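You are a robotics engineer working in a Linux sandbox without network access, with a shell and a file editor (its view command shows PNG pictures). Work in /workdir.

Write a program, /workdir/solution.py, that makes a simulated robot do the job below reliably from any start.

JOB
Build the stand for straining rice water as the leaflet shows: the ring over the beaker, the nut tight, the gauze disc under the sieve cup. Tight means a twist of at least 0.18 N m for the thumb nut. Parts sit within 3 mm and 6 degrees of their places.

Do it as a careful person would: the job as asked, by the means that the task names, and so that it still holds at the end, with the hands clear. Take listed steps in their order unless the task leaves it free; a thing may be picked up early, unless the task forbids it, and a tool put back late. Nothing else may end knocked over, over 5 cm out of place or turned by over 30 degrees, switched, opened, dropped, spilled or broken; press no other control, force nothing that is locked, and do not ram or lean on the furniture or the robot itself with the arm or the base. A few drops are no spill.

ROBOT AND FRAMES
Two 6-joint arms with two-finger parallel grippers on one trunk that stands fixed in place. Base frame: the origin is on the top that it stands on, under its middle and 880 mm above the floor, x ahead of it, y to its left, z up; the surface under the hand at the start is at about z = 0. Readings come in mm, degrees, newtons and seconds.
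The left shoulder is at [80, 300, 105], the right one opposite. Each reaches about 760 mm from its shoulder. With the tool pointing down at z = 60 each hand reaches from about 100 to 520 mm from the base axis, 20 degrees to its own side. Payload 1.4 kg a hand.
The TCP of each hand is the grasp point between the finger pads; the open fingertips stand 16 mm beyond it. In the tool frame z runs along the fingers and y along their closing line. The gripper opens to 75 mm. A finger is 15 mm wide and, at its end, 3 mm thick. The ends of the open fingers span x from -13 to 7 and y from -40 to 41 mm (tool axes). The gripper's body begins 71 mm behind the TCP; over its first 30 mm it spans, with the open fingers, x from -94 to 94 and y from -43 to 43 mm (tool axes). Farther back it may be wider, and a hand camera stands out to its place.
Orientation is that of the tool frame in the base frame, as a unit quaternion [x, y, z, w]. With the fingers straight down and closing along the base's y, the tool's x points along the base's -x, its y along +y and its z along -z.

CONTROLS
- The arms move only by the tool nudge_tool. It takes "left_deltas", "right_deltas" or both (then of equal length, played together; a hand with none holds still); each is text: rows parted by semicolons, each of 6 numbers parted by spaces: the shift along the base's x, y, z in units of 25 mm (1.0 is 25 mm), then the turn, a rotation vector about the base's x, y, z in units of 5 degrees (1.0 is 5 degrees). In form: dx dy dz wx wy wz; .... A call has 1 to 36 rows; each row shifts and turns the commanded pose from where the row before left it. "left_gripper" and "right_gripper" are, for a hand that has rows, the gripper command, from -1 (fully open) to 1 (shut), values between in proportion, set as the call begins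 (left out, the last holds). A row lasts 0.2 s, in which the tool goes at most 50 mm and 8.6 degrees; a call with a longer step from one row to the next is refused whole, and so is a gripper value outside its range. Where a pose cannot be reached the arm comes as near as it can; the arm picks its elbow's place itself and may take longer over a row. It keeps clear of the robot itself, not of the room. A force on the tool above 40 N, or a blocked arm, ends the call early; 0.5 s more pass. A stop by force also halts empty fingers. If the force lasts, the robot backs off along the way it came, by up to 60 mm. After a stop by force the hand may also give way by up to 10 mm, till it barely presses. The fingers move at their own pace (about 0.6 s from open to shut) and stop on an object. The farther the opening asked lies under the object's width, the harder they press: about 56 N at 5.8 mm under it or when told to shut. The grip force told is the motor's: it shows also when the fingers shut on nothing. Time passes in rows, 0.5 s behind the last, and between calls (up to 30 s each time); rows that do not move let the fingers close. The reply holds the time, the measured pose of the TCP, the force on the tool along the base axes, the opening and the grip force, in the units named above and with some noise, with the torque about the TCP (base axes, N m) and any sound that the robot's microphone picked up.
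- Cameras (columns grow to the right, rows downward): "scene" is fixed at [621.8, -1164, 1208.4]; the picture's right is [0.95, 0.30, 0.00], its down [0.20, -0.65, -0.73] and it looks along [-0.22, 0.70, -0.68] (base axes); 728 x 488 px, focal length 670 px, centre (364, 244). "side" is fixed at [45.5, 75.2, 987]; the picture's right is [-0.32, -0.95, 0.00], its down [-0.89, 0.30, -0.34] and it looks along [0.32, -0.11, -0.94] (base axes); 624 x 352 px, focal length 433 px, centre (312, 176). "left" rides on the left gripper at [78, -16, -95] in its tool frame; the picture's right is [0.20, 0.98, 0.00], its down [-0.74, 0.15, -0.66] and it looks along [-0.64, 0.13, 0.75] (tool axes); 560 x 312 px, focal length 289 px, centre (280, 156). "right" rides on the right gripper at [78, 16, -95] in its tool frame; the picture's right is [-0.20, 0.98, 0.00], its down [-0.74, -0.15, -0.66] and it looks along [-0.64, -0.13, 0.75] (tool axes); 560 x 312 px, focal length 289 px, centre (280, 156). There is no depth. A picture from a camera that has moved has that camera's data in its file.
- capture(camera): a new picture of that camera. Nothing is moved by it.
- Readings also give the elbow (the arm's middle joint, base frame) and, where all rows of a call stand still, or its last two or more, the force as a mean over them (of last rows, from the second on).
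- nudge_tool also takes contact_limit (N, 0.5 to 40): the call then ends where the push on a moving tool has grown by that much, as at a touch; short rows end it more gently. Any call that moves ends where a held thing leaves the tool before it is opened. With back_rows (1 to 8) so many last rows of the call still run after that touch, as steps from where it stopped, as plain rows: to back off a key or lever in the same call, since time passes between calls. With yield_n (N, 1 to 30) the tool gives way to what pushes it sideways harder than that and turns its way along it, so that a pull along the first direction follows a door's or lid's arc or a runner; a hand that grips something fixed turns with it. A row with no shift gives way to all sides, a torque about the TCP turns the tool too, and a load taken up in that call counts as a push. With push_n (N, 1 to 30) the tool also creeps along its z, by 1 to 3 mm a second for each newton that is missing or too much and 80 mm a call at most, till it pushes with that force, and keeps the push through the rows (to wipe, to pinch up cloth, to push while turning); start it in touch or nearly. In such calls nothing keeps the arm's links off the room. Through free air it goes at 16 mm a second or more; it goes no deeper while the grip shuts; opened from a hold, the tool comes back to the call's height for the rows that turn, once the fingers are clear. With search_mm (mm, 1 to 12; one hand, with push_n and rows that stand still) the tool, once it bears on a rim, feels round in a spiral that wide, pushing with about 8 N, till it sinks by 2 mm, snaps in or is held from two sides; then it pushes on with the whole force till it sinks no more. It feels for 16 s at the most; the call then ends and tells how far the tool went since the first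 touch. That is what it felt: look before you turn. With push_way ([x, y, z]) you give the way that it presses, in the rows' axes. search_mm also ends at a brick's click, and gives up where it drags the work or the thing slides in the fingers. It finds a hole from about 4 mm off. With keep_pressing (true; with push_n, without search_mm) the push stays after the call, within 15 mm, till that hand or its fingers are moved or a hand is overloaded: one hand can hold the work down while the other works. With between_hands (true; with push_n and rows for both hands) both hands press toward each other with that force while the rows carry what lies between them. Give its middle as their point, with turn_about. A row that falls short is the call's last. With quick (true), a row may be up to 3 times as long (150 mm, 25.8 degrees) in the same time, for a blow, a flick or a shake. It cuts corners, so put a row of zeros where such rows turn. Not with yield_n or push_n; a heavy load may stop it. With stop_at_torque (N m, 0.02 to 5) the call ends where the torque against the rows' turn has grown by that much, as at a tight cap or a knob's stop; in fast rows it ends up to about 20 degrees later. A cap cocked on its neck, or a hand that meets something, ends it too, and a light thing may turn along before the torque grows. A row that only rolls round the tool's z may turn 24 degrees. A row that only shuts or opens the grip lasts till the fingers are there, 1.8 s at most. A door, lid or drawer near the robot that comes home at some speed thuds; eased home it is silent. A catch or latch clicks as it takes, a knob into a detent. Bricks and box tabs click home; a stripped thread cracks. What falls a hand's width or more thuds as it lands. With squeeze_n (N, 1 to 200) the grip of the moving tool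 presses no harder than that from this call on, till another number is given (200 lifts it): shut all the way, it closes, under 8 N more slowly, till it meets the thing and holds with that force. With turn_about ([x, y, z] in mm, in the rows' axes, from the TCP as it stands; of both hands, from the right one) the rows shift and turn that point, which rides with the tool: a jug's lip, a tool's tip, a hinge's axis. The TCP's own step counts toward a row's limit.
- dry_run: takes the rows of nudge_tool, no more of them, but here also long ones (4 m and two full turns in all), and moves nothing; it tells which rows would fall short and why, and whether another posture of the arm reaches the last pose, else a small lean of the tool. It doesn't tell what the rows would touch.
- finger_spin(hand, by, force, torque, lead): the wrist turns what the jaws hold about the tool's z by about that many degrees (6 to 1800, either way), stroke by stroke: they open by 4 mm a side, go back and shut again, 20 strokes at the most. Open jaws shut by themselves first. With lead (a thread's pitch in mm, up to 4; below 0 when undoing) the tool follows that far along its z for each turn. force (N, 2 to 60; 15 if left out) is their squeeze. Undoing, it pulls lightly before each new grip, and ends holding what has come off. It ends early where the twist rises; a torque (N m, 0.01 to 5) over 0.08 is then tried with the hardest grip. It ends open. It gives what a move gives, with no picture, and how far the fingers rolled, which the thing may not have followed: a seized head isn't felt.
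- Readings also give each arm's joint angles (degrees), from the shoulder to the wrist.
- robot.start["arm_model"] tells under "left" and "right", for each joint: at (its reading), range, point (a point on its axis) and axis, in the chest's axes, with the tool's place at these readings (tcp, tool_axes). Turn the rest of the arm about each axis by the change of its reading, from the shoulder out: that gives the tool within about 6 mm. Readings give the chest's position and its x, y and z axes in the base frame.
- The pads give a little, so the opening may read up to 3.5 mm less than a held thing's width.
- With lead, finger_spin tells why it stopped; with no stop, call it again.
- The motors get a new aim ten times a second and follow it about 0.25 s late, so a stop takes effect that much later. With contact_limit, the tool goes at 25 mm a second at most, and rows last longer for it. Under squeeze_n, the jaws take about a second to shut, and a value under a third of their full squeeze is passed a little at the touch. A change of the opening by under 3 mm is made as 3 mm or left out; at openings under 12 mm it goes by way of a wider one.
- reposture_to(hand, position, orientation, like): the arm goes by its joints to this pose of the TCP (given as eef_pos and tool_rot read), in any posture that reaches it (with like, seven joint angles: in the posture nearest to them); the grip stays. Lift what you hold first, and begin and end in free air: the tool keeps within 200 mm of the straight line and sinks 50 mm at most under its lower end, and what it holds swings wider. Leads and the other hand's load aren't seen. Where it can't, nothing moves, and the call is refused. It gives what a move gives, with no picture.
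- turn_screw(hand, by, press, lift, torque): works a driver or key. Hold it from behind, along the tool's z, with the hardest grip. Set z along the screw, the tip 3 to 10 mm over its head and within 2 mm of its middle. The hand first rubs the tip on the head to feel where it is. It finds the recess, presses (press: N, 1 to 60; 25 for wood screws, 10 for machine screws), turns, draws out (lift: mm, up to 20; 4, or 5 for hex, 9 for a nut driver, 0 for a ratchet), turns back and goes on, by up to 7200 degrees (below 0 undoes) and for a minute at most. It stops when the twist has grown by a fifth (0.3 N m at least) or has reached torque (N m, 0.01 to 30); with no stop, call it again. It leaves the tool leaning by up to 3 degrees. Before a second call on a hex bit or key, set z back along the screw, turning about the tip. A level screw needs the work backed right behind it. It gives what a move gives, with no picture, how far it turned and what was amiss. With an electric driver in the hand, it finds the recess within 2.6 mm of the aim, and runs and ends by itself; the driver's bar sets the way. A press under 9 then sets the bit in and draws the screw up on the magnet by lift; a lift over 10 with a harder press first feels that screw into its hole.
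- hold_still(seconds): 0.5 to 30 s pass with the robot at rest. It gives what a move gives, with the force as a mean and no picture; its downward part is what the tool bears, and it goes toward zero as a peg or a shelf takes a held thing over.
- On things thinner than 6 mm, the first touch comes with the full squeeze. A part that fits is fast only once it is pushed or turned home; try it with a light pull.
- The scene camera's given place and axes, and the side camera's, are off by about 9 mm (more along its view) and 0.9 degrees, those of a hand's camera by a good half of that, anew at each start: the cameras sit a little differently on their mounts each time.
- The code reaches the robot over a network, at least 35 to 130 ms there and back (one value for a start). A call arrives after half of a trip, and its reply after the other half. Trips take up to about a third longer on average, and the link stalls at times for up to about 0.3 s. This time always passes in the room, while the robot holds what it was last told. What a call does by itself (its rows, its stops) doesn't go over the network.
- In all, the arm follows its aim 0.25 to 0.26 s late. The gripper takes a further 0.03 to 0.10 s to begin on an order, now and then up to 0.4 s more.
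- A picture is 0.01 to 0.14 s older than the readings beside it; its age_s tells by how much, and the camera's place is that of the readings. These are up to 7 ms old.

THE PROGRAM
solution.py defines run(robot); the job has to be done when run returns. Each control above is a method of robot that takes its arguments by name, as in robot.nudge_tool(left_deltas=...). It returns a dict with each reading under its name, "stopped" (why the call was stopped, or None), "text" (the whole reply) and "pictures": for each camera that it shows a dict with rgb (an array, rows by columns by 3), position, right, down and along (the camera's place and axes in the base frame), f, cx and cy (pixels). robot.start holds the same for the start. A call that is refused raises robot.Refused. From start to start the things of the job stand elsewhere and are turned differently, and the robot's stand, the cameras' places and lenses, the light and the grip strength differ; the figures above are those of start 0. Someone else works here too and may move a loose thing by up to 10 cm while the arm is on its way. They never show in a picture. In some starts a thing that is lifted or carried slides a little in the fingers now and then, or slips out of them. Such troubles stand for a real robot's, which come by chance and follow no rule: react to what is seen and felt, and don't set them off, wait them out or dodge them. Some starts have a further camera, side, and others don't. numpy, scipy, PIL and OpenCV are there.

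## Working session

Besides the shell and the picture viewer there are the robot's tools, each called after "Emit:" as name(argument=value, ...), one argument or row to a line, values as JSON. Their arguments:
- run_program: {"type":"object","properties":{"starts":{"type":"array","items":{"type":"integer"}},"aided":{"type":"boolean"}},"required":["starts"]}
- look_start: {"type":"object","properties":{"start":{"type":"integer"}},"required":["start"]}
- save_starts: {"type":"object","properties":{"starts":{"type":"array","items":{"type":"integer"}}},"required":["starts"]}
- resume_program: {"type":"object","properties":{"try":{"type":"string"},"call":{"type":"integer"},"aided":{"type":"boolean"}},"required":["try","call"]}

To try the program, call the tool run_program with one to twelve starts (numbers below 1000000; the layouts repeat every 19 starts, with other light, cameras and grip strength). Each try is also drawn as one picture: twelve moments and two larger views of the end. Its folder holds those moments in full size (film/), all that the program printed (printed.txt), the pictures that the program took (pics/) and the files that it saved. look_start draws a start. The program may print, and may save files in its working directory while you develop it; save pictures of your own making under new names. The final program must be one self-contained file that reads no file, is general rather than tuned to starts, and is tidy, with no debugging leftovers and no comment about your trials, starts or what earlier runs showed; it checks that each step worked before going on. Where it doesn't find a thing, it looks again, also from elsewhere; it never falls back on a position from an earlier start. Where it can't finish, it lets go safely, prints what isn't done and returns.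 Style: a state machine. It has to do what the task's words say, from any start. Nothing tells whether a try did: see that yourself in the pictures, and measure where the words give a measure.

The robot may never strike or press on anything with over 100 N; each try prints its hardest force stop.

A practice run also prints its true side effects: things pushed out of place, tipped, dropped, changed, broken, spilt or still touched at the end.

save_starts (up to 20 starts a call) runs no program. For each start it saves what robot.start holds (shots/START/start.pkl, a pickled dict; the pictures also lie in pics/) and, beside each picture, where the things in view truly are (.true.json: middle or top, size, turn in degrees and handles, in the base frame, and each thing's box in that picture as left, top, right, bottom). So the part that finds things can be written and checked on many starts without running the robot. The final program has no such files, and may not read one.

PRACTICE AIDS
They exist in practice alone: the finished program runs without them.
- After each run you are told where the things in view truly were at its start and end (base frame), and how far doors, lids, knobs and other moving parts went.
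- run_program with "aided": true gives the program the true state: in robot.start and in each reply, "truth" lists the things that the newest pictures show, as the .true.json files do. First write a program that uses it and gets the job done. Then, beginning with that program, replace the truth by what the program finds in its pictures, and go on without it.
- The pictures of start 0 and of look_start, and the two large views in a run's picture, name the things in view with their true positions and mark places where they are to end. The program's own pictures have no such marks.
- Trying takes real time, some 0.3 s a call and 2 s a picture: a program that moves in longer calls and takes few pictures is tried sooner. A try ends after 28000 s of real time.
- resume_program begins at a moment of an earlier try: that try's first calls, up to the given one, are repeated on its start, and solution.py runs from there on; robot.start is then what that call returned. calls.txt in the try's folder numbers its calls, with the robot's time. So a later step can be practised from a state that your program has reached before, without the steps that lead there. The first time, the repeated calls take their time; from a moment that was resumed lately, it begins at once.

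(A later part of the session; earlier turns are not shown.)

```bash
cd /workdir && cat src/30_arm.py src/40_view.py
```

```text
# -------------------------------------------------------------------------------------------------------- arms

FRICTION = np.array([.8, 1.4, 1.05, 1.35, 1.05, 1.1])     # how far a command leads a sliding joint, to begin with
STIFFNESS = np.array([80, 80, 80, 10, 10, 10]) * RAD      # N m a degree
PLAY, PLAY_WIDTH = np.array([.2, .03, .03, .05, .18, .1]), np.array([.22, 1, 1, 1, .7, .8])
WIDEST = 75


class Chain:
    """Kinematics of an arm in the base frame, for one posture or many."""

    def __init__(self, model, chest):
        self.live = [i for i, (low, high) in enumerate(model['range']) if high > low]
        self.zero = np.array(model['at'])[self.live]
        self.low, self.high = np.array(model['range'])[self.live].T
        self.points = place(chest, np.array(model['point'])[self.live])
        self.axes = unit(np.array(model['axis'])[self.live]) @ axes(chest).T
        self.end = chest @ pose(model['tcp'], Rotation.from_matrix(np.transpose(model['tool_axes'])).as_matrix())

    def links(self, joints):
        R = turn(self.axes * (joints - self.zero)[..., None])
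        links = pose(self.points - (R @ self.points[..., None])[..., 0], R)
        for i in range(1, 6):
            links[..., i, :, :] = links[..., i - 1, :, :] @ links[..., i, :, :]
        return links

    def tool(self, joints):
        return self.links(joints)[..., -1, :, :] @ self.end

    def jacobian(self, joints, point=None):
        """The tool's pose, and the shift of a point on it and its turn for one degree of each joint."""
        links = self.links(joints)
        tool = links[..., -1, :, :] @ self.end
        spins = (axes(links) @ self.axes[..., None])[..., 0]
        pivots = (axes(links) @ self.points[..., None])[..., 0] + origin(links)
        levers = (origin(tool) if point is None else point)[..., None, :] - pivots
        return tool, np.swapaxes(np.concatenate([np.cross(spins, levers) * RAD, spins], -1), -1, -2)

    def solve(self, goals, start=None):
        """Joint angles for tool poses, and by how many degrees they keep within the joints' limits."""
        joints = np.broadcast_to(self.zero if start is None else start, goals.shape[:-2] + (6,)).copy()
        weights = np.array([1, 1, 1, 3, 3, 3.])
        for _ in range(30):
            tool, J = self.jacobian(joints)
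            miss, J = gap(tool, goals) * weights, J * weights[:, None]
            if abs(miss).max() < .01:
                break
            Jt = np.swapaxes(J, -1, -2)
            step = np.linalg.solve(Jt @ J + .02 * np.eye(6), Jt @ miss[..., None])[..., 0]
            step *= 25 / np.maximum(abs(step).max(-1, keepdims=True), 25)
            joints = np.clip(joints + step, self.low - 30, self.high + 30)
        margin = np.minimum(joints - self.low, self.high - joints).min(-1)
        return joints, np.where(norm(miss) < .5, margin, -99)


class Arm:
    """The readings of an arm and what it was last told."""

    def __init__(self, hand, start):
        self.hand = hand
        chest = pose(start['chest position'], Rotation.from_matrix(np.transpose(start['chest axes'])).as_matrix())
        self.chain = Chain(start['arm_model'][hand], chest)
        self.read(start)
        self.command, self.opening = self.reading.copy(), self.width
        self.way = np.zeros(6)
        self.leads = np.array([FRICTION, FRICTION])
        self.kicks = np.array([FRICTION, FRICTION]) * 1.3

    def read(self, reply):
        """Takes the joint angles from the reply, refined by its more exact tool pose."""
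        hand = self.hand
        self.pose = pose(reply[hand + '_eef_pos'], Rotation.from_quat(reply[hand + '_tool_rot']).as_matrix())
        angles = np.array(reply[hand + '_joint angles'])[self.chain.live]
        tool, J = self.chain.jacobian(angles)
        weights = 1 / np.array([.15, .15, .15, .07, .07, .07])
        J, miss = J * weights[:, None], gap(tool, self.pose) * weights
        self.reading = angles + np.linalg.solve(J.T @ J + np.eye(6) / .11 ** 2, J.T @ miss)
        self.width = reply[hand + '_gripper_width']
        self.wrench = np.r_[reply[hand + '_force'], reply[hand + '_wrist_torque']]

    def preload(self):
        """The side of its backlash that each motor bears on, from -1 to 1."""
        return np.tanh((self.command - self.reading) / PLAY_WIDTH)

    def lead(self, way):
        return way * np.where(way > 0, self.leads[1], self.leads[0])

    def rows(self, commands):
        """The joint commands as rows for nudge_tool, each with the command that it ends on."""
        rows, last = [], self.command
        for command in np.clip(commands, self.chain.low + .5, self.chain.high - .5):
            step = gap(*self.chain.tool(np.array([last, command])))
            count = int(max(norm(step[:3]) / 45, norm(step[3:]) / 7.8)) + 1
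            joints = np.linspace(last, command, count + 1)
            tools = self.chain.tool(joints)
            for step, end in zip(gap(tools[:-1], tools[1:]) / [25, 25, 25, 5, 5, 5], joints[1:]):
                rows.append((' '.join(f'{value:.5f}' for value in step), end))
            last = command
        return rows


# ------------------------------------------------------------------------------------------------------ belief

class Belief:
    """Gaussian estimate of the robot's place, the arms' and cameras' errors and the parts' poses.

    Each variable has six numbers. A pose comes with its sensitivity: its twist for a change of the variables.
    The pose of a held part is kept relative to the tool.
    """
    SLACK = np.array([.1, .15, .18, .25, .18, .12])

    def __init__(self, arms, start):
        self.arms = arms
        names = ['base', *itertools.product(HANDS, ('offset', 'slack', 'play', 'mount')), *PARTS]
        self.slots = {name: slice(6 * i, 6 * i + 6) for i, name in enumerate(names)}
        self.size = 6 * len(names)
        self.values, self.covariance, self.holders = {}, np.zeros((self.size, self.size)), {}
        self.seen_at = {hand: arm.reading for hand, arm in arms.items()}
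        for hand, arm in arms.items():
            self.reset((hand, 'offset'), np.zeros(6), [1, 1, 1.5, 2.5, 2.5, 2.5])
            self.reset((hand, 'slack'), np.zeros(6), self.SLACK)
            self.reset((hand, 'play'), PLAY.copy(), [.1, .06, .08, .15, .12, .1])
            mount = inverse(arm.pose) @ View(start['pictures'][hand]).pose
            self.reset((hand, 'mount'), mount, [4, 4, 5, .5, .5, .5])

    def __contains__(self, name):
        return name in self.values or name in FIXTURES

    def reset(self, name, value, spread):
        slot = self.slots[name]
        self.values[name], self.covariance[slot], self.covariance[:, slot] = value, 0, 0
        self.widen(name, spread)

    def widen(self, name, spread):
        self.covariance[self.slots[name], self.slots[name]] += np.diag(np.square(spread))

    def forget(self, name):
        self.reset(name, None, np.zeros(6))
        del self.values[name]
        self.holders.pop(name, None)

    def shift(self, step):
        for name, value in self.values.items():
            part = step[self.slots[name]]
            self.values[name] = moved(value, part) if value.ndim == 2 else value + part

    def save(self):
        return dict(self.values), self.covariance.copy()

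    def restore(self, saved):
        self.values, self.covariance = dict(saved[0]), saved[1].copy()

    def drift(self, hand):
        """Lets the posture-bound share of an arm's error fade and renew as far as the arm has moved."""
        travel = abs(self.arms[hand].reading - self.seen_at[hand])
        self.seen_at[hand] = self.arms[hand].reading
        keep, slot = np.exp(-(travel + travel.max()) / 120), self.slots[hand, 'slack']
        self.values[hand, 'slack'] = self.values[hand, 'slack'] * keep
        self.covariance[slot] *= keep[:, None]
        self.covariance[:, slot] *= keep
        self.widen((hand, 'slack'), self.SLACK * np.sqrt(1 - keep ** 2) + .05 * ramp(travel, 0, .3))

    def bias(self, hand):
        return self.values[hand, 'offset'] + self.values[hand, 'slack']

    def joints(self, hand):
        arm = self.arms[hand]
        return arm.reading + self.bias(hand) - self.values[hand, 'play'] * arm.preload()

    def link(self, name, parent=None):
        outer, sensitivity = parent or (np.eye(4), np.zeros((6, self.size)))
        T, own = outer @ self.values[name], np.zeros((6, self.size))
        R = axes(outer)
        own[:, self.slots[name]] = np.block([[R, skew(origin(T)) @ R * RAD], [np.zeros((3, 3)), R * RAD]])
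        return T, sensitivity + own

    def tool(self, hand):
        arm, (base, sensitivity) = self.arms[hand], self.link('base')
        tool, J = arm.chain.jacobian(self.joints(hand), origin(inverse(base)))
        J = np.vstack([axes(base) @ J[:3], axes(base) @ J[3:] * RAD])
        for kind, factor in (('offset', 1), ('slack', 1), ('play', -arm.preload())):
            sensitivity[:, self.slots[hand, kind]] = J * factor
        return base @ tool, sensitivity

    def camera(self, hand):
        return self.link((hand, 'mount'), self.tool(hand))

    def body(self, name):
        if name in FIXTURES:
            return FIXTURES[name].home, np.zeros((6, self.size))
        if name in HANDS:
            return self.tool(name)
        return self.link(name, self.tool(self.holders[name]) if name in self.holders else None)

    def pose(self, name):
        return self.body(name)[0]

    def attach(self, name, hand):
        self.reset(name, inverse(self.pose(hand)) @ self.pose(name), [1.5, 1, 1.5, 2, 2, 2])
        self.holders[name] = hand

    def detach(self, name):
        self.reset(name, self.pose(name), [1.5, 1.5, 1.5, 2, 2, 2])
        del self.holders[name]


# ---------------------------------------------------------------------------------------------------- pictures

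# hue, its spread, and the saturations between which a pixel comes to count as that colour
HUES = {'crimson': (345, 12, .3, .45), 'green': (132, 20, .25, .4), 'yellow': (57, 9, .28, .42),
        'brown': (23, 8, .28, .42), 'gold': (41, 9, .38, .52), 'wood': (32, 9, .18, .3), 'slate': (208, 20, .08, .15)}


class View:
    """One picture, with its camera's pose in the board's frame."""

    def __init__(self, picture, balance=(1, 1, 1)):
        self.raw = cv2.GaussianBlur(picture['rgb'].astype(np.float32), (0, 0), .6)
        self.size = np.array(self.raw.shape[1::-1])
        self.focal, self.centre = picture['f'], np.array([picture['cx'], picture['cy']]) - .5
        frame = np.array([picture['right'], picture['down'], picture['along']]).T
        self.pose = pose(picture['position'], Rotation.from_matrix(frame).as_matrix())
        self.balance(balance)

    def balance(self, gains):
        self.image, self.tints = self.raw * np.float32(gains), {}
        self.hsv = cv2.cvtColor(self.image / 255, cv2.COLOR_RGB2HSV)

    def tint(self, colour):
        """How well each pixel fits a colour, from 0 to 1."""
        if colour not in self.tints:
            hue, saturation, value = cv2.split(self.hsv)
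            if colour in HUES:
                middle, spread, low, high = HUES[colour]
                fit = ramp(abs(wrap(hue - middle)), 2.2 * spread, spread) * ramp(saturation, low, high)
                fit *= ramp(value, .18, .28) if colour == 'slate' else ramp(value, .05, .1)
            elif colour == 'pale':
                fit = ramp(saturation, .2, .12) * (1 - self.tint('slate')) * ramp(value, .22, .36)
            elif colour == 'dark':
                fit = ramp(saturation, .35, .2) * ramp(value, .55, .35)
            else:
                blue = self.image[..., 2] - self.image[..., 0]
                dent = cv2.morphologyEx(self.image[..., 0], cv2.MORPH_BLACKHAT, np.ones((5, 5), np.uint8))
                fit = ramp(dent / (self.image[..., 0] + dent + 15), .04, .2) * ramp(blue / (value * 255 + 10), .1, .25)
            self.tints[colour] = fit.astype(np.float32)
        return self.tints[colour]

    def local(self, points):
        return (points - origin(self.pose)) @ axes(self.pose)

    def pixels(self, points):
        local = self.local(points)
        return local[..., :2] / np.maximum(local[..., 2:], 1e-3) * self.focal + self.centre

    def holds(self, pixels, margin=3):
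        return ((pixels > margin) & (pixels < self.size - 1 - margin)).all(-1)

    def sample(self, image, pixels):
        maps = np.clip(pixels, -9, 9999).astype(np.float32)
        return cv2.remap(image, maps[..., 0], maps[..., 1], cv2.INTER_LINEAR, borderMode=cv2.BORDER_REPLICATE)

    def enlarge(self, values):
        """Picture of the values of every fourth pixel."""
        return np.float32(values).reshape(self.size[1] // 4, -1).repeat(4, 0).repeat(4, 1)

    def may_show(self, mesh, T):
        local = self.local(place(T, mesh.centre))
        slope = self.size / 2 / self.focal
        return ((abs(local[:2]) - slope * local[2]) / np.hypot(1, slope) < mesh.radius).all()

    def depths(self, bodies, pixels):
        """Depth of the nearest of the bodies (mesh, pose) at each pixel."""
        rays = np.c_[(pixels - self.centre) / self.focal, np.ones(len(pixels))]
        nearest = np.full(len(rays), np.inf)
        for mesh, T in bodies:
            if not self.may_show(mesh, T):
                continue
            M = inverse(self.pose) @ T
            quads, normals = place(M, mesh.corners)[mesh.quads], mesh.normals @ axes(M).T
            offsets = (normals * place(M, mesh.middles)).sum(1)
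            front = (offsets < 0) & (quads[..., 2].max(1) > 5)
            if not front.any():
                continue
            quads, normals, offsets = quads[front], normals[front], offsets[front]
            flat = quads[..., :2] / np.maximum(quads[..., 2:], 1e-3)
            low, high = flat.min(1), flat.max(1)
            near = np.flatnonzero(((rays[:, :2] >= low.min(0)) & (rays[:, :2] <= high.max(0))).all(1))
            u, v = rays[near, :1], rays[near, 1:2]
            i, j = np.nonzero((u >= low[:, 0]) & (u <= high[:, 0]) & (v >= low[:, 1]) & (v <= high[:, 1]))
            i = near[i]
            inside = ((np.cross(quads, np.roll(quads, -1, 1))[j] * rays[i, None]).sum(2) <= 1e-9).all(1)
            i, j = i[inside], j[inside]
            np.minimum.at(nearest, i, offsets[j] / np.minimum((normals[j] * rays[i]).sum(1), -1e-9))
        return nearest

    def trace(self, starts, ends, outer, bodies, spacing):
        """Evenly spaced visible points on edges: their places, pixels, picture normals and silhouette flags."""
        reach = norm((starts + ends) / 2 - origin(self.pose))
        lengths = np.minimum(norm(self.pixels(starts) - self.pixels(ends)),
                             1.5 * self.focal * norm(starts - ends) / reach)
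        total = np.r_[0, np.cumsum(lengths)]
        marks = np.arange(spacing / 2, total[-1], spacing)
        edge = np.searchsorted(total, marks) - 1
        along = (ends - starts)[edge]
        points = starts[edge] + along * ((marks - total[edge]) / lengths[edge])[:, None]
        pixels, depth = self.pixels(points), self.local(points)[:, 2]
        normals = unit(self.pixels(points + 1e-3 * along) - pixels)[:, ::-1] * [1, -1]
        keep = np.flatnonzero((depth > 20) & self.holds(pixels))
        probes = pixels[keep] + .15 * normals[keep] * outer[edge[keep], None]
        keep = keep[self.depths(bodies, probes) > depth[keep] - 1]
        return points[keep], pixels[keep], normals[keep], outer[edge[keep]]

    def profiles(self, image, pixels, normals, offsets):
        tangents = normals[:, ::-1] * [-1, 1]
        lines = pixels[:, None] + offsets[:, None] * normals[:, None]
        return sum(self.sample(image, lines + shift * tangents[:, None]) for shift in (-1.2, 0, 1.2)) / 3

    def matches(self, pixels, normals, outer, colour, reach):
        """Offsets along the normals at which the picture shows a fitting edge or line, and their weights."""
        offsets = np.arange(-reach - 3, reach + 3.1, .5)
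        if colour == 'line':
            red = self.profiles(self.image[..., 0], pixels, normals, offsets)
            strength = np.minimum(red[:, :-8], red[:, 8:]) - red[:, 4:-4]
            strength = 100 * np.maximum(strength, 0) / (red[:, 4:-4] + 40)
            weight = self.profiles(self.tint('line'), pixels, normals, offsets)[:, 4:-4] * .8 + .2
        else:
            rgb = self.profiles(self.image, pixels, normals, offsets)
            strength = norm(rgb[:, 5:-3] - rgb[:, 3:-5])
            tint = self.profiles(self.tint(colour), pixels, normals, offsets)
            inside, outside = tint[:, :-8], tint[:, 8:]
            weight = np.where(outer[:, None], (.25 + .75 * inside) * (1 - .4 * outside),
                              .1 + .6 * np.maximum(inside, outside))
        left, middle, right = strength[:, :-2], strength[:, 1:-1], strength[:, 2:]
        shift = .25 * (left - right) / np.minimum(left - 2 * middle + right, -1e-6)
        score = ((middle > left) & (middle >= right)) * weight[:, 1:-1] * middle ** 2 / (middle ** 2 + 64)
        best = np.argsort(-score, 1)[:, :int(min(8, 2 + reach / 4))]
        return np.take_along_axis(offsets[5:-5] + np.clip(shift, -1, 1), best, 1), np.take_along_axis(score, best, 1)

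    def slopes(self, points, normals):
        """How far the points move along their picture normals for a twist of their body."""
        local = self.local(points)
        push = np.c_[normals, -(normals * local[:, :2]).sum(1) / local[:, 2]] * (self.focal / local[:, 2:])
        push = push @ axes(self.pose).T
        return np.c_[push, np.cross(points, push)]


def robust_fit(slopes, offsets, weights, mean, starts, scales, gain=.15):
    """Linear fit to ambiguous matches under a unit normal prior, from many starts: solution and information."""
    size = len(mean)
    x = mean + np.random.default_rng(0).normal(size=(starts, size))
    x[0] = 0
    products = (slopes[:, :, None] * slopes[:, None]).reshape(len(slopes), -1)
    for scale in scales:
        misses = offsets - (x @ slopes.T)[..., None]
        fits = weights * np.exp(-.5 * (misses / scale) ** 2)
        total = fits.sum(2)
        trust = total / (total + .2) * gain / scale ** 2
        pull = (trust * (fits * misses).sum(2) / (total + 1e-9)) @ slopes + mean - x
        information = (trust @ products).reshape(-1, size, size) + np.eye(size)
        x = x + np.linalg.solve(information, pull[..., None])[..., 0]
    misses = offsets - (x @ slopes.T)[..., None]
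    fits = (weights * np.exp(-.5 * (misses / max(scales[-1], 1)) ** 2)).max(2)
    best = np.argmax(2 * gain * fits.sum(1) - .5 * ((x - mean) ** 2).sum(1))
    return x[best], information[best]
```

```bash
cd /workdir && cat src/45_eyes.py src/50_plan.py
```

```text
class Eyes:
    """Takes pictures with the hand cameras and brings the belief into line with them."""

    def __init__(self, robot, arms, belief):
        self.robot, self.arms, self.belief = robot, arms, belief
        self.gains = {hand: np.ones(3) for hand in HANDS}
        self.views = {}
        self.loose = set()

    def capture(self, hand):
        view = View(self.robot.capture(camera=hand)['pictures'][hand], self.gains[hand])
        self.belief.drift(hand)
        self.views[hand] = view
        return view

    def meshes(self):
        """All that hides other things, by name, with its pose."""
        found = {name: [(thing.mesh, self.belief.pose(name))] for name, thing in THINGS.items()
                 if name in self.belief and thing.lines is None}
        for hand, arm in self.arms.items():
            tool = self.belief.pose(hand)
            found[hand] = [(finger_mesh(round(arm.width)), tool), (PALM, tool)]
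        return found

    def measure(self, hands, names, spacing):
        """For each camera and body: outline points, and their sensitivity to the belief's variables."""
        meshes = self.meshes()
        bodies = sum(meshes.values(), [])
        traces = []
        for hand in hands:
            view = self.views[hand]
            view.pose, camera = self.belief.camera(hand)
            for name in names:
                T, body = self.belief.body(name)
                thing = THINGS.get(name) or Thing(meshes[name][0][0], 'dark', [])
                if not view.may_show(thing.mesh, T):
                    continue
                if thing.lines is None:
                    starts, ends, outer = thing.mesh.outline(place(inverse(T), origin(view.pose)))
                else:
                    starts, ends, outer = *thing.lines, np.zeros(len(thing.lines[0]), bool)
                span = thing.mesh.radius * view.focal / norm(place(T, thing.mesh.centre) - origin(view.pose))
                points, pixels, normals, outer = view.trace(place(T, starts), place(T, ends), outer, bodies,
                                                            spacing * np.clip(span / 50, .5, 1.5))
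                if len(points):
                    slopes = view.slopes(points, normals) @ (body - camera)
                    traces.append((view, (pixels, normals, outer, thing.colour), slopes))
        return traces

    def fit(self, hands, names, most=48):
        """Iterated Kalman update from the outlines of the named bodies; gives how well they match, from 0 to 1."""
        belief = self.belief
        spreads, directions = np.linalg.eigh(belief.covariance)
        root = directions * np.sqrt(np.maximum(spreads, 0))
        total, reach, rounds = np.zeros(belief.size), None, 2
        while rounds:
            traces = self.measure(hands, names, 4 if reach and reach < 10 else 7)
            if sum(len(slopes) for _, _, slopes in traces) < 8:
                return 0
            slopes = np.vstack([slopes for _, _, slopes in traces]) @ root
            reach = reach or int(np.clip(3.5 * np.percentile(norm(slopes), 90), 4, most))
            offsets, weights = map(np.vstack, zip(*[view.matches(*trace, reach) for view, trace, _ in traces]))
            strengths, basis = np.linalg.eigh(slopes.T @ slopes)
            basis = basis[:, strengths > min(.1, strengths[-1] / 2)]
            scales = np.maximum(reach * np.array([.27, .18, .13, .09, .06]), .8)
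            step, information = robust_fit(slopes @ basis, offsets, weights, -total @ basis,
                                           1 if reach <= 4 else min(reach ** 2 // 5 + 5, 300), scales)
            total += basis @ step
            belief.shift(root @ basis @ step)
            rounds -= reach <= 4
            reach = max(reach // 3, 4)
        shrink = root @ basis
        belief.covariance = belief.covariance - shrink @ (np.eye(len(step)) - np.linalg.inv(information)) @ shrink.T
        misses = offsets - (slopes @ basis @ step)[:, None]
        return (weights * np.exp(-.5 * misses ** 2)).max(1).mean()

    def agreement(self, hands, name, least=.2):
        """Share of the visible surface of a part that shows its colour; None where too little of it is in view."""
        part, T = PARTS[name], self.belief.pose(name)
        points = place(T, part.mesh.samples if part.lines is None else part.lines[0])
        others = sum((bodies for other, bodies in self.meshes().items() if other != name), [])
        shares = []
        for hand in hands:
            view = self.views[hand]
            view.pose = self.belief.camera(hand)[0]
            pixels = view.pixels(points)
            visible = view.holds(pixels) & (view.depths(others, pixels) > view.local(points)[:, 2] - 1)
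            shares += list(view.sample(view.tint(part.colour), pixels[None])[0][visible])
        return np.mean(shares) if len(shares) > least * len(points) else None

    def set_balance(self, hand):
        """Takes out the camera's colour cast, by the colour of the board."""
        view = self.views[hand]
        view.pose = self.belief.camera(hand)[0]
        points = grid(range(-140, 141, 10), range(-200, 201, 10), [BOARD_TOP])
        pixels = view.pixels(points)
        free = view.holds(pixels) & (view.depths(sum(self.meshes().values(), []), pixels) > view.local(points)[:, 2] - 1)
        if free.sum() > 100:
            colours = view.sample(view.raw, pixels[None])[0][free] + 1
            self.gains[hand] = np.clip(BOARD_COLOUR / np.median(colours / colours[:, 1:2], 0), .8, 1.25)
            view.balance(self.gains[hand])

    def find_board(self, hand):
        """Finds the board by the colours of its top, the foot and the cone, in the newest picture of a camera."""
        view, belief = self.views[hand], self.belief
        belief.reset('base', pose(), np.zeros(6))
        view.pose = belief.camera(hand)[0]
        boards = grid(range(220, 520, 12), range(-200, 220, 12), [0], range(-30, 31, 10))
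        boards = yawed(boards[:, 3], boards[:, :3])
        patches = [('slate', .5, grid((-135, -70, 70, 135), (-195, -90, 90, 195), [BOARD_TOP])),
                   ('slate', -.5, grid((-175, 175), (-140, 0, 140), [0])),
                   ('crimson', 1, place(FIXTURES['foot'].home, FIXTURES['foot'].mesh.samples[:32])),
                   ('green', .5, place(PARTS['cone'].home, PARTS['cone'].mesh.samples[:16])),
                   ('brown', .3, place(PARTS['post'].home, PARTS['post'].mesh.samples[:16]))]
        scores = 0
        for colour, weight, points in patches:
            pixels = view.pixels(place(boards, points))
            scores += weight * (view.sample(view.tint(colour), pixels) * view.holds(pixels)).mean(1)
        belief.reset('base', inverse(boards[np.argmax(scores)]), [25, 25, 2, .1, .1, 4])
        return scores.max() > .5 and self.fit([hand], list(FIXTURES), 60) > .3

    def guesses(self, hands, name):
        """The poses at which a loose part's colour is best matched, best first."""
        part, meshes = PARTS[name], self.meshes()
        spots = grid(np.arange(-300, 200, 4), np.arange(-280, 300, 4), [0])
        spots[:, 2] = BOARD_TOP * over_board(spots)
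        spots[FIXTURES['foot'].bulk[0].distance(place(inverse(FIXTURES['foot'].home), spots)) <= 0, 2] += 14
        maps, likely = [], np.zeros(len(spots), bool)
        for hand in hands:
            view = self.views[hand]
            view.pose = self.belief.camera(hand)[0]
            coarse = grid(range(2, view.size[1], 4), range(2, view.size[0], 4))[:, ::-1]
            depth, tint = np.full(len(coarse), 9999.), view.tint(part.colour)
            for other, bodies in meshes.items():
                if other not in (name, 'board'):
                    depths = view.depths(bodies, coarse)
                    depth = np.minimum(depth, depths)
                    if other in HANDS or THINGS[other].colour == part.colour:
                        tint = tint * (1 - cv2.dilate(view.enlarge(np.isfinite(depths)), np.ones((5, 5))))
            if part.lines is not None:
                tint = cv2.GaussianBlur(cv2.dilate(tint, np.ones((3, 3))), (0, 0), 1)
            maps.append((view, tint, view.enlarge(depth)))
            pixels = view.pixels(spots + Z * min(part.mesh.centre[2], 30))
            haze = cv2.blur(tint, (int(part.mesh.radius),) * 2)
            likely |= view.holds(pixels) & (view.sample(haze, pixels[None])[0] > .06)
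        spots, found = spots[likely], []
        for lie, height in part.rests if len(spots) else ():
            turnable = part.symmetry or abs(lie[2, 2]) < .9
            for yaw in BEARINGS if turnable else [0]:
                T = yawed(yaw) @ pose((0, 0, height), lie)
                T[:2, 3] -= place(T, part.mesh.centre)[:2]
                inner = place(T, part.mesh.samples[:48] if part.lines is None else part.lines[0][::3])
                ways = unit(circle(1, 0))
                halo = ways * ((place(T, part.mesh.corners) @ ways.T).max(0) + 9)[:, None] + Z * inner[:, 2].mean()
                scores = self.coverage(maps, spots, inner) - .6 * self.coverage(maps, spots, halo)
                for _ in range(2):
                    best = np.argmax(scores)
                    found.append((scores[best], pose(spots[best]) @ T))
                    scores[norm(spots - spots[best]) < 25] = -1
        found.sort(key=lambda guess: -guess[0])
        return [T for score, T in found[:5] if score > .12]

    @staticmethod
    def coverage(maps, spots, points):
        hits, seen = 0, len(points) / 4
        points = spots[:, None] + points
        for view, tint, depth in maps:
            pixels = view.pixels(points)
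            visible = view.holds(pixels) & (view.sample(depth, pixels) > view.local(points)[..., 2] - 10)
            hits, seen = hits + (view.sample(tint, pixels) * visible).sum(1), seen + visible.sum(1)
        return hits / seen

    def rate(self, hands, name):
        """Fits a part and tells how sure that is; from 1 on it counts as seen."""
        match, share = self.fit(hands, [name]), self.agreement(hands, name)
        least = {'pale': (.3, .25), 'line': (.2, .2), 'gold': (.3, .3)}.get(PARTS[name].colour, (.33, .5))
        return 0 if share is None else min(match / least[0], 1.5 * share / least[1]) * min(share / least[1], 1)

    def search(self, hands, name):
        """Looks for a part all over the newest pictures; the belief changes only where it is found."""
        part, belief = PARTS[name], self.belief
        before = best = belief.save()
        top = 1
        trials = [] if part.home is None else [(part.home, [1.5, 1.5, .5, 1, 1, 3], 1.3)]
        for T in self.guesses(hands, name):
            trials.append((T, [4, 4, .4, .4, .4, 8], 1))
            middle = place(T, part.mesh.centre)
            if over_board(middle, part.mesh.radius) and not over_board(middle, -15):
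                outward = np.sign(middle) * np.eye(3)[np.argmax(abs(middle[:2]) - BOARD_HALF)]
                leaning = pose((*origin(T)[:2], BOARD_TOP), turn(15 * np.cross(Z, outward)) @ axes(T))
                trials.append((leaning, [6, 6, 5, 8, 8, 8], .9))
        for T, spread, favour in trials:
            belief.restore(before)
            belief.reset(name, T, spread)
            rating = self.rate(hands, name)
            if rating > 1 and rating * favour > top:
                top, best = rating * favour, belief.save()
        belief.restore(best)
        return best is not before

    def track(self, hands, name, spreads):
        """Follows a known part, trying ever wider spreads; the belief changes only where it is seen."""
        before = self.belief.save()
        for spread in spreads:
            self.belief.widen(name, spread)
            if self.rate(hands, name) > 1:
                return True
            self.belief.restore(before)
        return False

    def look(self, hands, focus=None):
        """Takes pictures and updates the cameras and the loose parts; tells whether the part in focus is seen."""
        belief = self.belief
        for hand in hands:
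            self.capture(hand)
            self.fit([hand], [name for name in THINGS if name in belief and name not in self.loose and name != focus])
        seen = False
        for name in [name for name in PARTS if name in belief and (name in self.loose or name == focus)]:
            if name in belief.holders:
                seen = self.track(hands, name, ([.4, .4, .4, .7, .7, .7], [3, 1, 3, 3, 8, 3], [8, 2, 8, 6, 20, 6]))
            elif name == focus:
                seen = (self.track(hands, name, ([.7, .7, .2, .3, .3, 1], [3, 3, 2, 3, 3, 5]))
                        or self.search(hands, name))
            elif self.agreement(hands, name, .6) is not None:
                self.track(hands, name, ([.3, .3, .1, .1, .1, .5],)) or self.search(hands, name)
        return seen


# ---------------------------------------------------------------------------------------------------- planning

@dataclass
class Plan:
    hand: str
    grip: Grip
    hold: object        # the tool in the part's frame
    spin: float         # the part's heading when it is put down


def backed(tools, distance):
    """Tool poses drawn back from a grasp, half along the fingers and half upward."""
    return pose(origin(tools) + distance * unit(Z - tools[..., :3, 2]), axes(tools))


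def raised(T, height):
    return pose(Z * height) @ T


class Planner:
    """Chooses grasps, viewpoints and ways that the arms can reach and that touch nothing."""

    def __init__(self, arms, belief, eyes):
        self.arms, self.belief, self.eyes = arms, belief, eyes
        self.random = np.random.default_rng(0)

    def solve(self, hand, goals, start=None):
        return self.arms[hand].chain.solve(inverse(self.belief.values['base']) @ goals, start)

    def tools(self, hand, joints):
        return self.belief.values['base'] @ self.arms[hand].chain.tool(joints)

    def balls(self, hand, joints, opening, load=True):
        """Centres and radii of spheres that cover an arm, its fingers and what it holds."""
        chain = self.arms[hand].chain
        links = self.belief.values['base'] @ chain.links(joints)
        shoulder, elbow, wrist, side = chain.points[1:5]
        limbs = [(1, np.linspace(shoulder, elbow, 5)[1:], 48), (2, np.linspace(elbow, wrist, 7)[1:], 52),
                 (3, side[None], 44)]
        points = [finger_points(opening)]
        for name, holder in self.belief.holders.items():
            if load and holder == hand:
                points.append(place(self.belief.values[name], PARTS[name].mesh.samples))
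        points = np.vstack(points)
        centres = [place(links[..., i, :, :], middles) for i, middles, _ in limbs]
        centres.append(place(links[..., 5, :, :] @ chain.end, np.vstack([PALM_BALLS[:, :3], points])))
        radii = [np.full(len(middles), radius) for _, middles, radius in limbs] + [PALM_BALLS[:, 3], 0 * points[:, 0]]
        return np.concatenate(centres, -2), np.concatenate(radii)

    def obstacles(self, skip=()):
        solids = [([solid], T) for solid, T in SURROUNDINGS] + [([rod(45, 0, 900)], self.belief.values['base'])]
        solids += [(thing.bulk, self.belief.pose(name)) for name, thing in THINGS.items()
                   if name in self.belief and name not in self.belief.holders and name not in skip]
        return [(bulk, inverse(T)) for bulk, T in solids]

    def clearance(self, hand, opening=None, load=True, skip=(), alone=False):
        """Gives a function that tells how far postures of an arm keep from everything else."""
        obstacles, other = self.obstacles(skip), OTHER[hand]
        others, sizes = self.balls(other, self.belief.joints(other), self.arms[other].width)
        thin = (sizes > 0) | (np.arange(len(sizes)) % 4 == 0)
        others, sizes = others[thin], np.maximum(sizes[thin], 6)
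        opening = self.arms[hand].width if opening is None else opening

        def distance(joints):
            centres, radii = self.balls(hand, joints, opening, load)
            nearest = np.full(centres.shape[:-1], np.inf)
            for bulk, T in obstacles:
                local = centres @ axes(T).T + origin(T)
                for solid in bulk:
                    nearest = np.minimum(nearest, solid.distance(local))
            if not alone:
                squares = (centres ** 2).sum(-1)[..., None] - 2 * centres @ others.T + (others ** 2).sum(-1)
                nearest = np.minimum(nearest, (np.sqrt(np.maximum(squares, 0)) - sizes).min(-1) - 8)
            return (nearest - radii).min(-1)
        return distance

    def route(self, hand, goal):
        """Postures from the present one to the goal, between which the joints can move evenly."""
        chain, start, distance = self.arms[hand].chain, self.belief.joints(hand), self.clearance(hand)
        ends = np.array([start, goal])
        tips, room = origin(chain.tool(ends)), distance(ends)
        lever = np.array([7, 7, 6, 4, 3.5, 2])

        def free(corners, wanted):
            path = np.vstack([np.linspace(a, b, int(norm((b - a) * lever) / 14) + 2)
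                              for a, b in zip(corners, corners[1:])])
            needed = (room - 1 + .2 * norm(origin(chain.tool(path))[:, None] - tips)).min(1)
            return (distance(path) >= np.minimum(needed, wanted)).all()

        def detour(near):
            size = self.random.uniform(.15, 1)
            joints = near + size * (self.random.normal(size=6) * [14, 14, 18, 20, 12, 12] + [0, -18, 5, -5, 0, 0])
            return np.clip(joints, chain.low + 6, chain.high - 6)

        ways = [[detour(start + self.random.uniform(.1, .9) * (goal - start))] for _ in range(150)]
        ways += [[detour(start), detour(goal)] for _ in range(250)]
        ways = [ends] + sorted((np.array([start, *way, goal]) for way in ways),
                               key=lambda corners: norm(np.diff(corners, axis=0) * lever).sum())
        for wanted in (25, 12):
            for corners in ways:
                if (distance(corners[1:-1]) >= wanted).all() and free(corners, wanted):
                    return corners
        raise Setback(f'no free way for the {hand} arm')

    def strain(self, hand, stations, opening, skip=()):
        """Cost of holding the tool at each row of poses (stations, options); infinite where that cannot be."""
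        joints, margins = self.solve(hand, stations)
        margin, cost = margins.min(0), np.full(stations.shape[1], np.inf)
        fit = np.flatnonzero(margin > 4)
        if len(fit):
            room = self.clearance(hand, opening, False, skip, True)(joints[:, fit]).min(0)
            cost[fit] = np.where(room > 0, ramp(margin[fit], 14, 4) ** 2 + ramp(room, 5, 0) ** 2 / 2, np.inf)
            cost[fit] += (abs(joints[0, fit, 5]) / 120) ** 2 / 2 + (abs(joints[0, fit, 4] - 90) / 60) ** 2 / 2
        return cost

    def grasps(self, name, goal, free_spin=False, rise=None):
        """Ways to take a part from where it is and put it at the goal, best first."""
        part, now, plans = PARTS[name], self.belief.pose(name), []
        period = 0 if free_spin else part.symmetry
        for grip, hand in itertools.product(part.grips, HANDS):
            bearing, pitch = grid(grip.bearings, grip.pitches).T
            holds = pose(place(yawed(bearing, grip.axis), grip.point), aim(bearing, pitch))
            holds = holds @ pose((.5, 0, grip.bite - FINGERTIP))
            picks, puts = now @ holds, goal @ holds
            taking = self.strain(hand, np.array([picks, backed(picks, 45), raised(picks, part.draw)]), grip.opening)
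            putting = self.strain(hand, np.array([puts, backed(puts, 30), raised(puts, rise or part.clear)]),
                                  min(grip.opening, grip.width + 16), [name])
            spin = bearing - bearing[:, None]
            alike = (pitch == pitch[:, None]) & (spin % (period or 1) == 0)
            swing = abs(wrap(heading(goal) + spin - heading(now)))
            costs = np.where(alike, taking[:, None] + putting + pitch / 50 + swing / 400 + grip.cost, np.inf)
            for i in np.argsort(costs.min(1))[:4]:
                j = np.argmin(costs[i])
                if np.isfinite(costs[i, j]):
                    plans.append((costs[i, j], Plan(hand, grip, holds[i], heading(goal) + spin[i, j])))
        return [plan for _, plan in sorted(plans, key=lambda entry: entry[0])]

    def viewpoint(self, hand, targets, distances, hidden=(), across=None, tried=()):
        """A posture whose camera sees the target points, if possible at right angles to the bearing across."""
        belief, view = self.belief, self.eyes.views[hand]
        bearing, pitch, reach = grid(range(-135, 136, 15), range(-25, 56, 10), distances).T
        cameras = pose(R=aim(bearing, pitch)) @ belief.values[hand, 'mount']
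        sights = axes(cameras) @ unit(np.array([0, -.15, 1]))
        cameras = pose(targets.mean(0) - reach[:, None] * sights, axes(cameras))
        tools = cameras @ inverse(belief.values[hand, 'mount'])
        joints, margin = self.solve(hand, tools)
        fit = np.flatnonzero((margin > 5) & (origin(tools)[:, 2] > 85))
        room = self.clearance(hand, WIDEST)(joints[fit])
        fit, room = fit[room > 22], room[room > 22]
        scores = -reach[fit] / 500 - ramp(room, 45, 22) * .2 - abs(sights[fit, 2] + .5) * .4
        if across is not None:
            scores -= (unit(sights[fit, :2]) @ unit(across[:2])) ** 2 * .6
        for eye in tried:
            scores -= ramp(norm(origin(cameras[fit]) - eye), 120, 0)
        bodies = sum((bodies for name, bodies in self.eyes.meshes().items() if name not in (hand, *hidden)), [])
        best, top, kept = None, -np.inf, view.pose
        for k in np.argsort(-scores)[:40]:
            view.pose = cameras[fit[k]]
            pixels = view.pixels(targets)
            depths = view.depths(bodies + [(finger_mesh(WIDEST), tools[fit[k]])], pixels)
            score = scores[k] + 1.5 * (view.holds(pixels, 15) & (depths > view.local(targets)[:, 2])).mean()
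            if score > top:
                best, top = joints[fit[k]], score
        view.pose = kept
        return best
```

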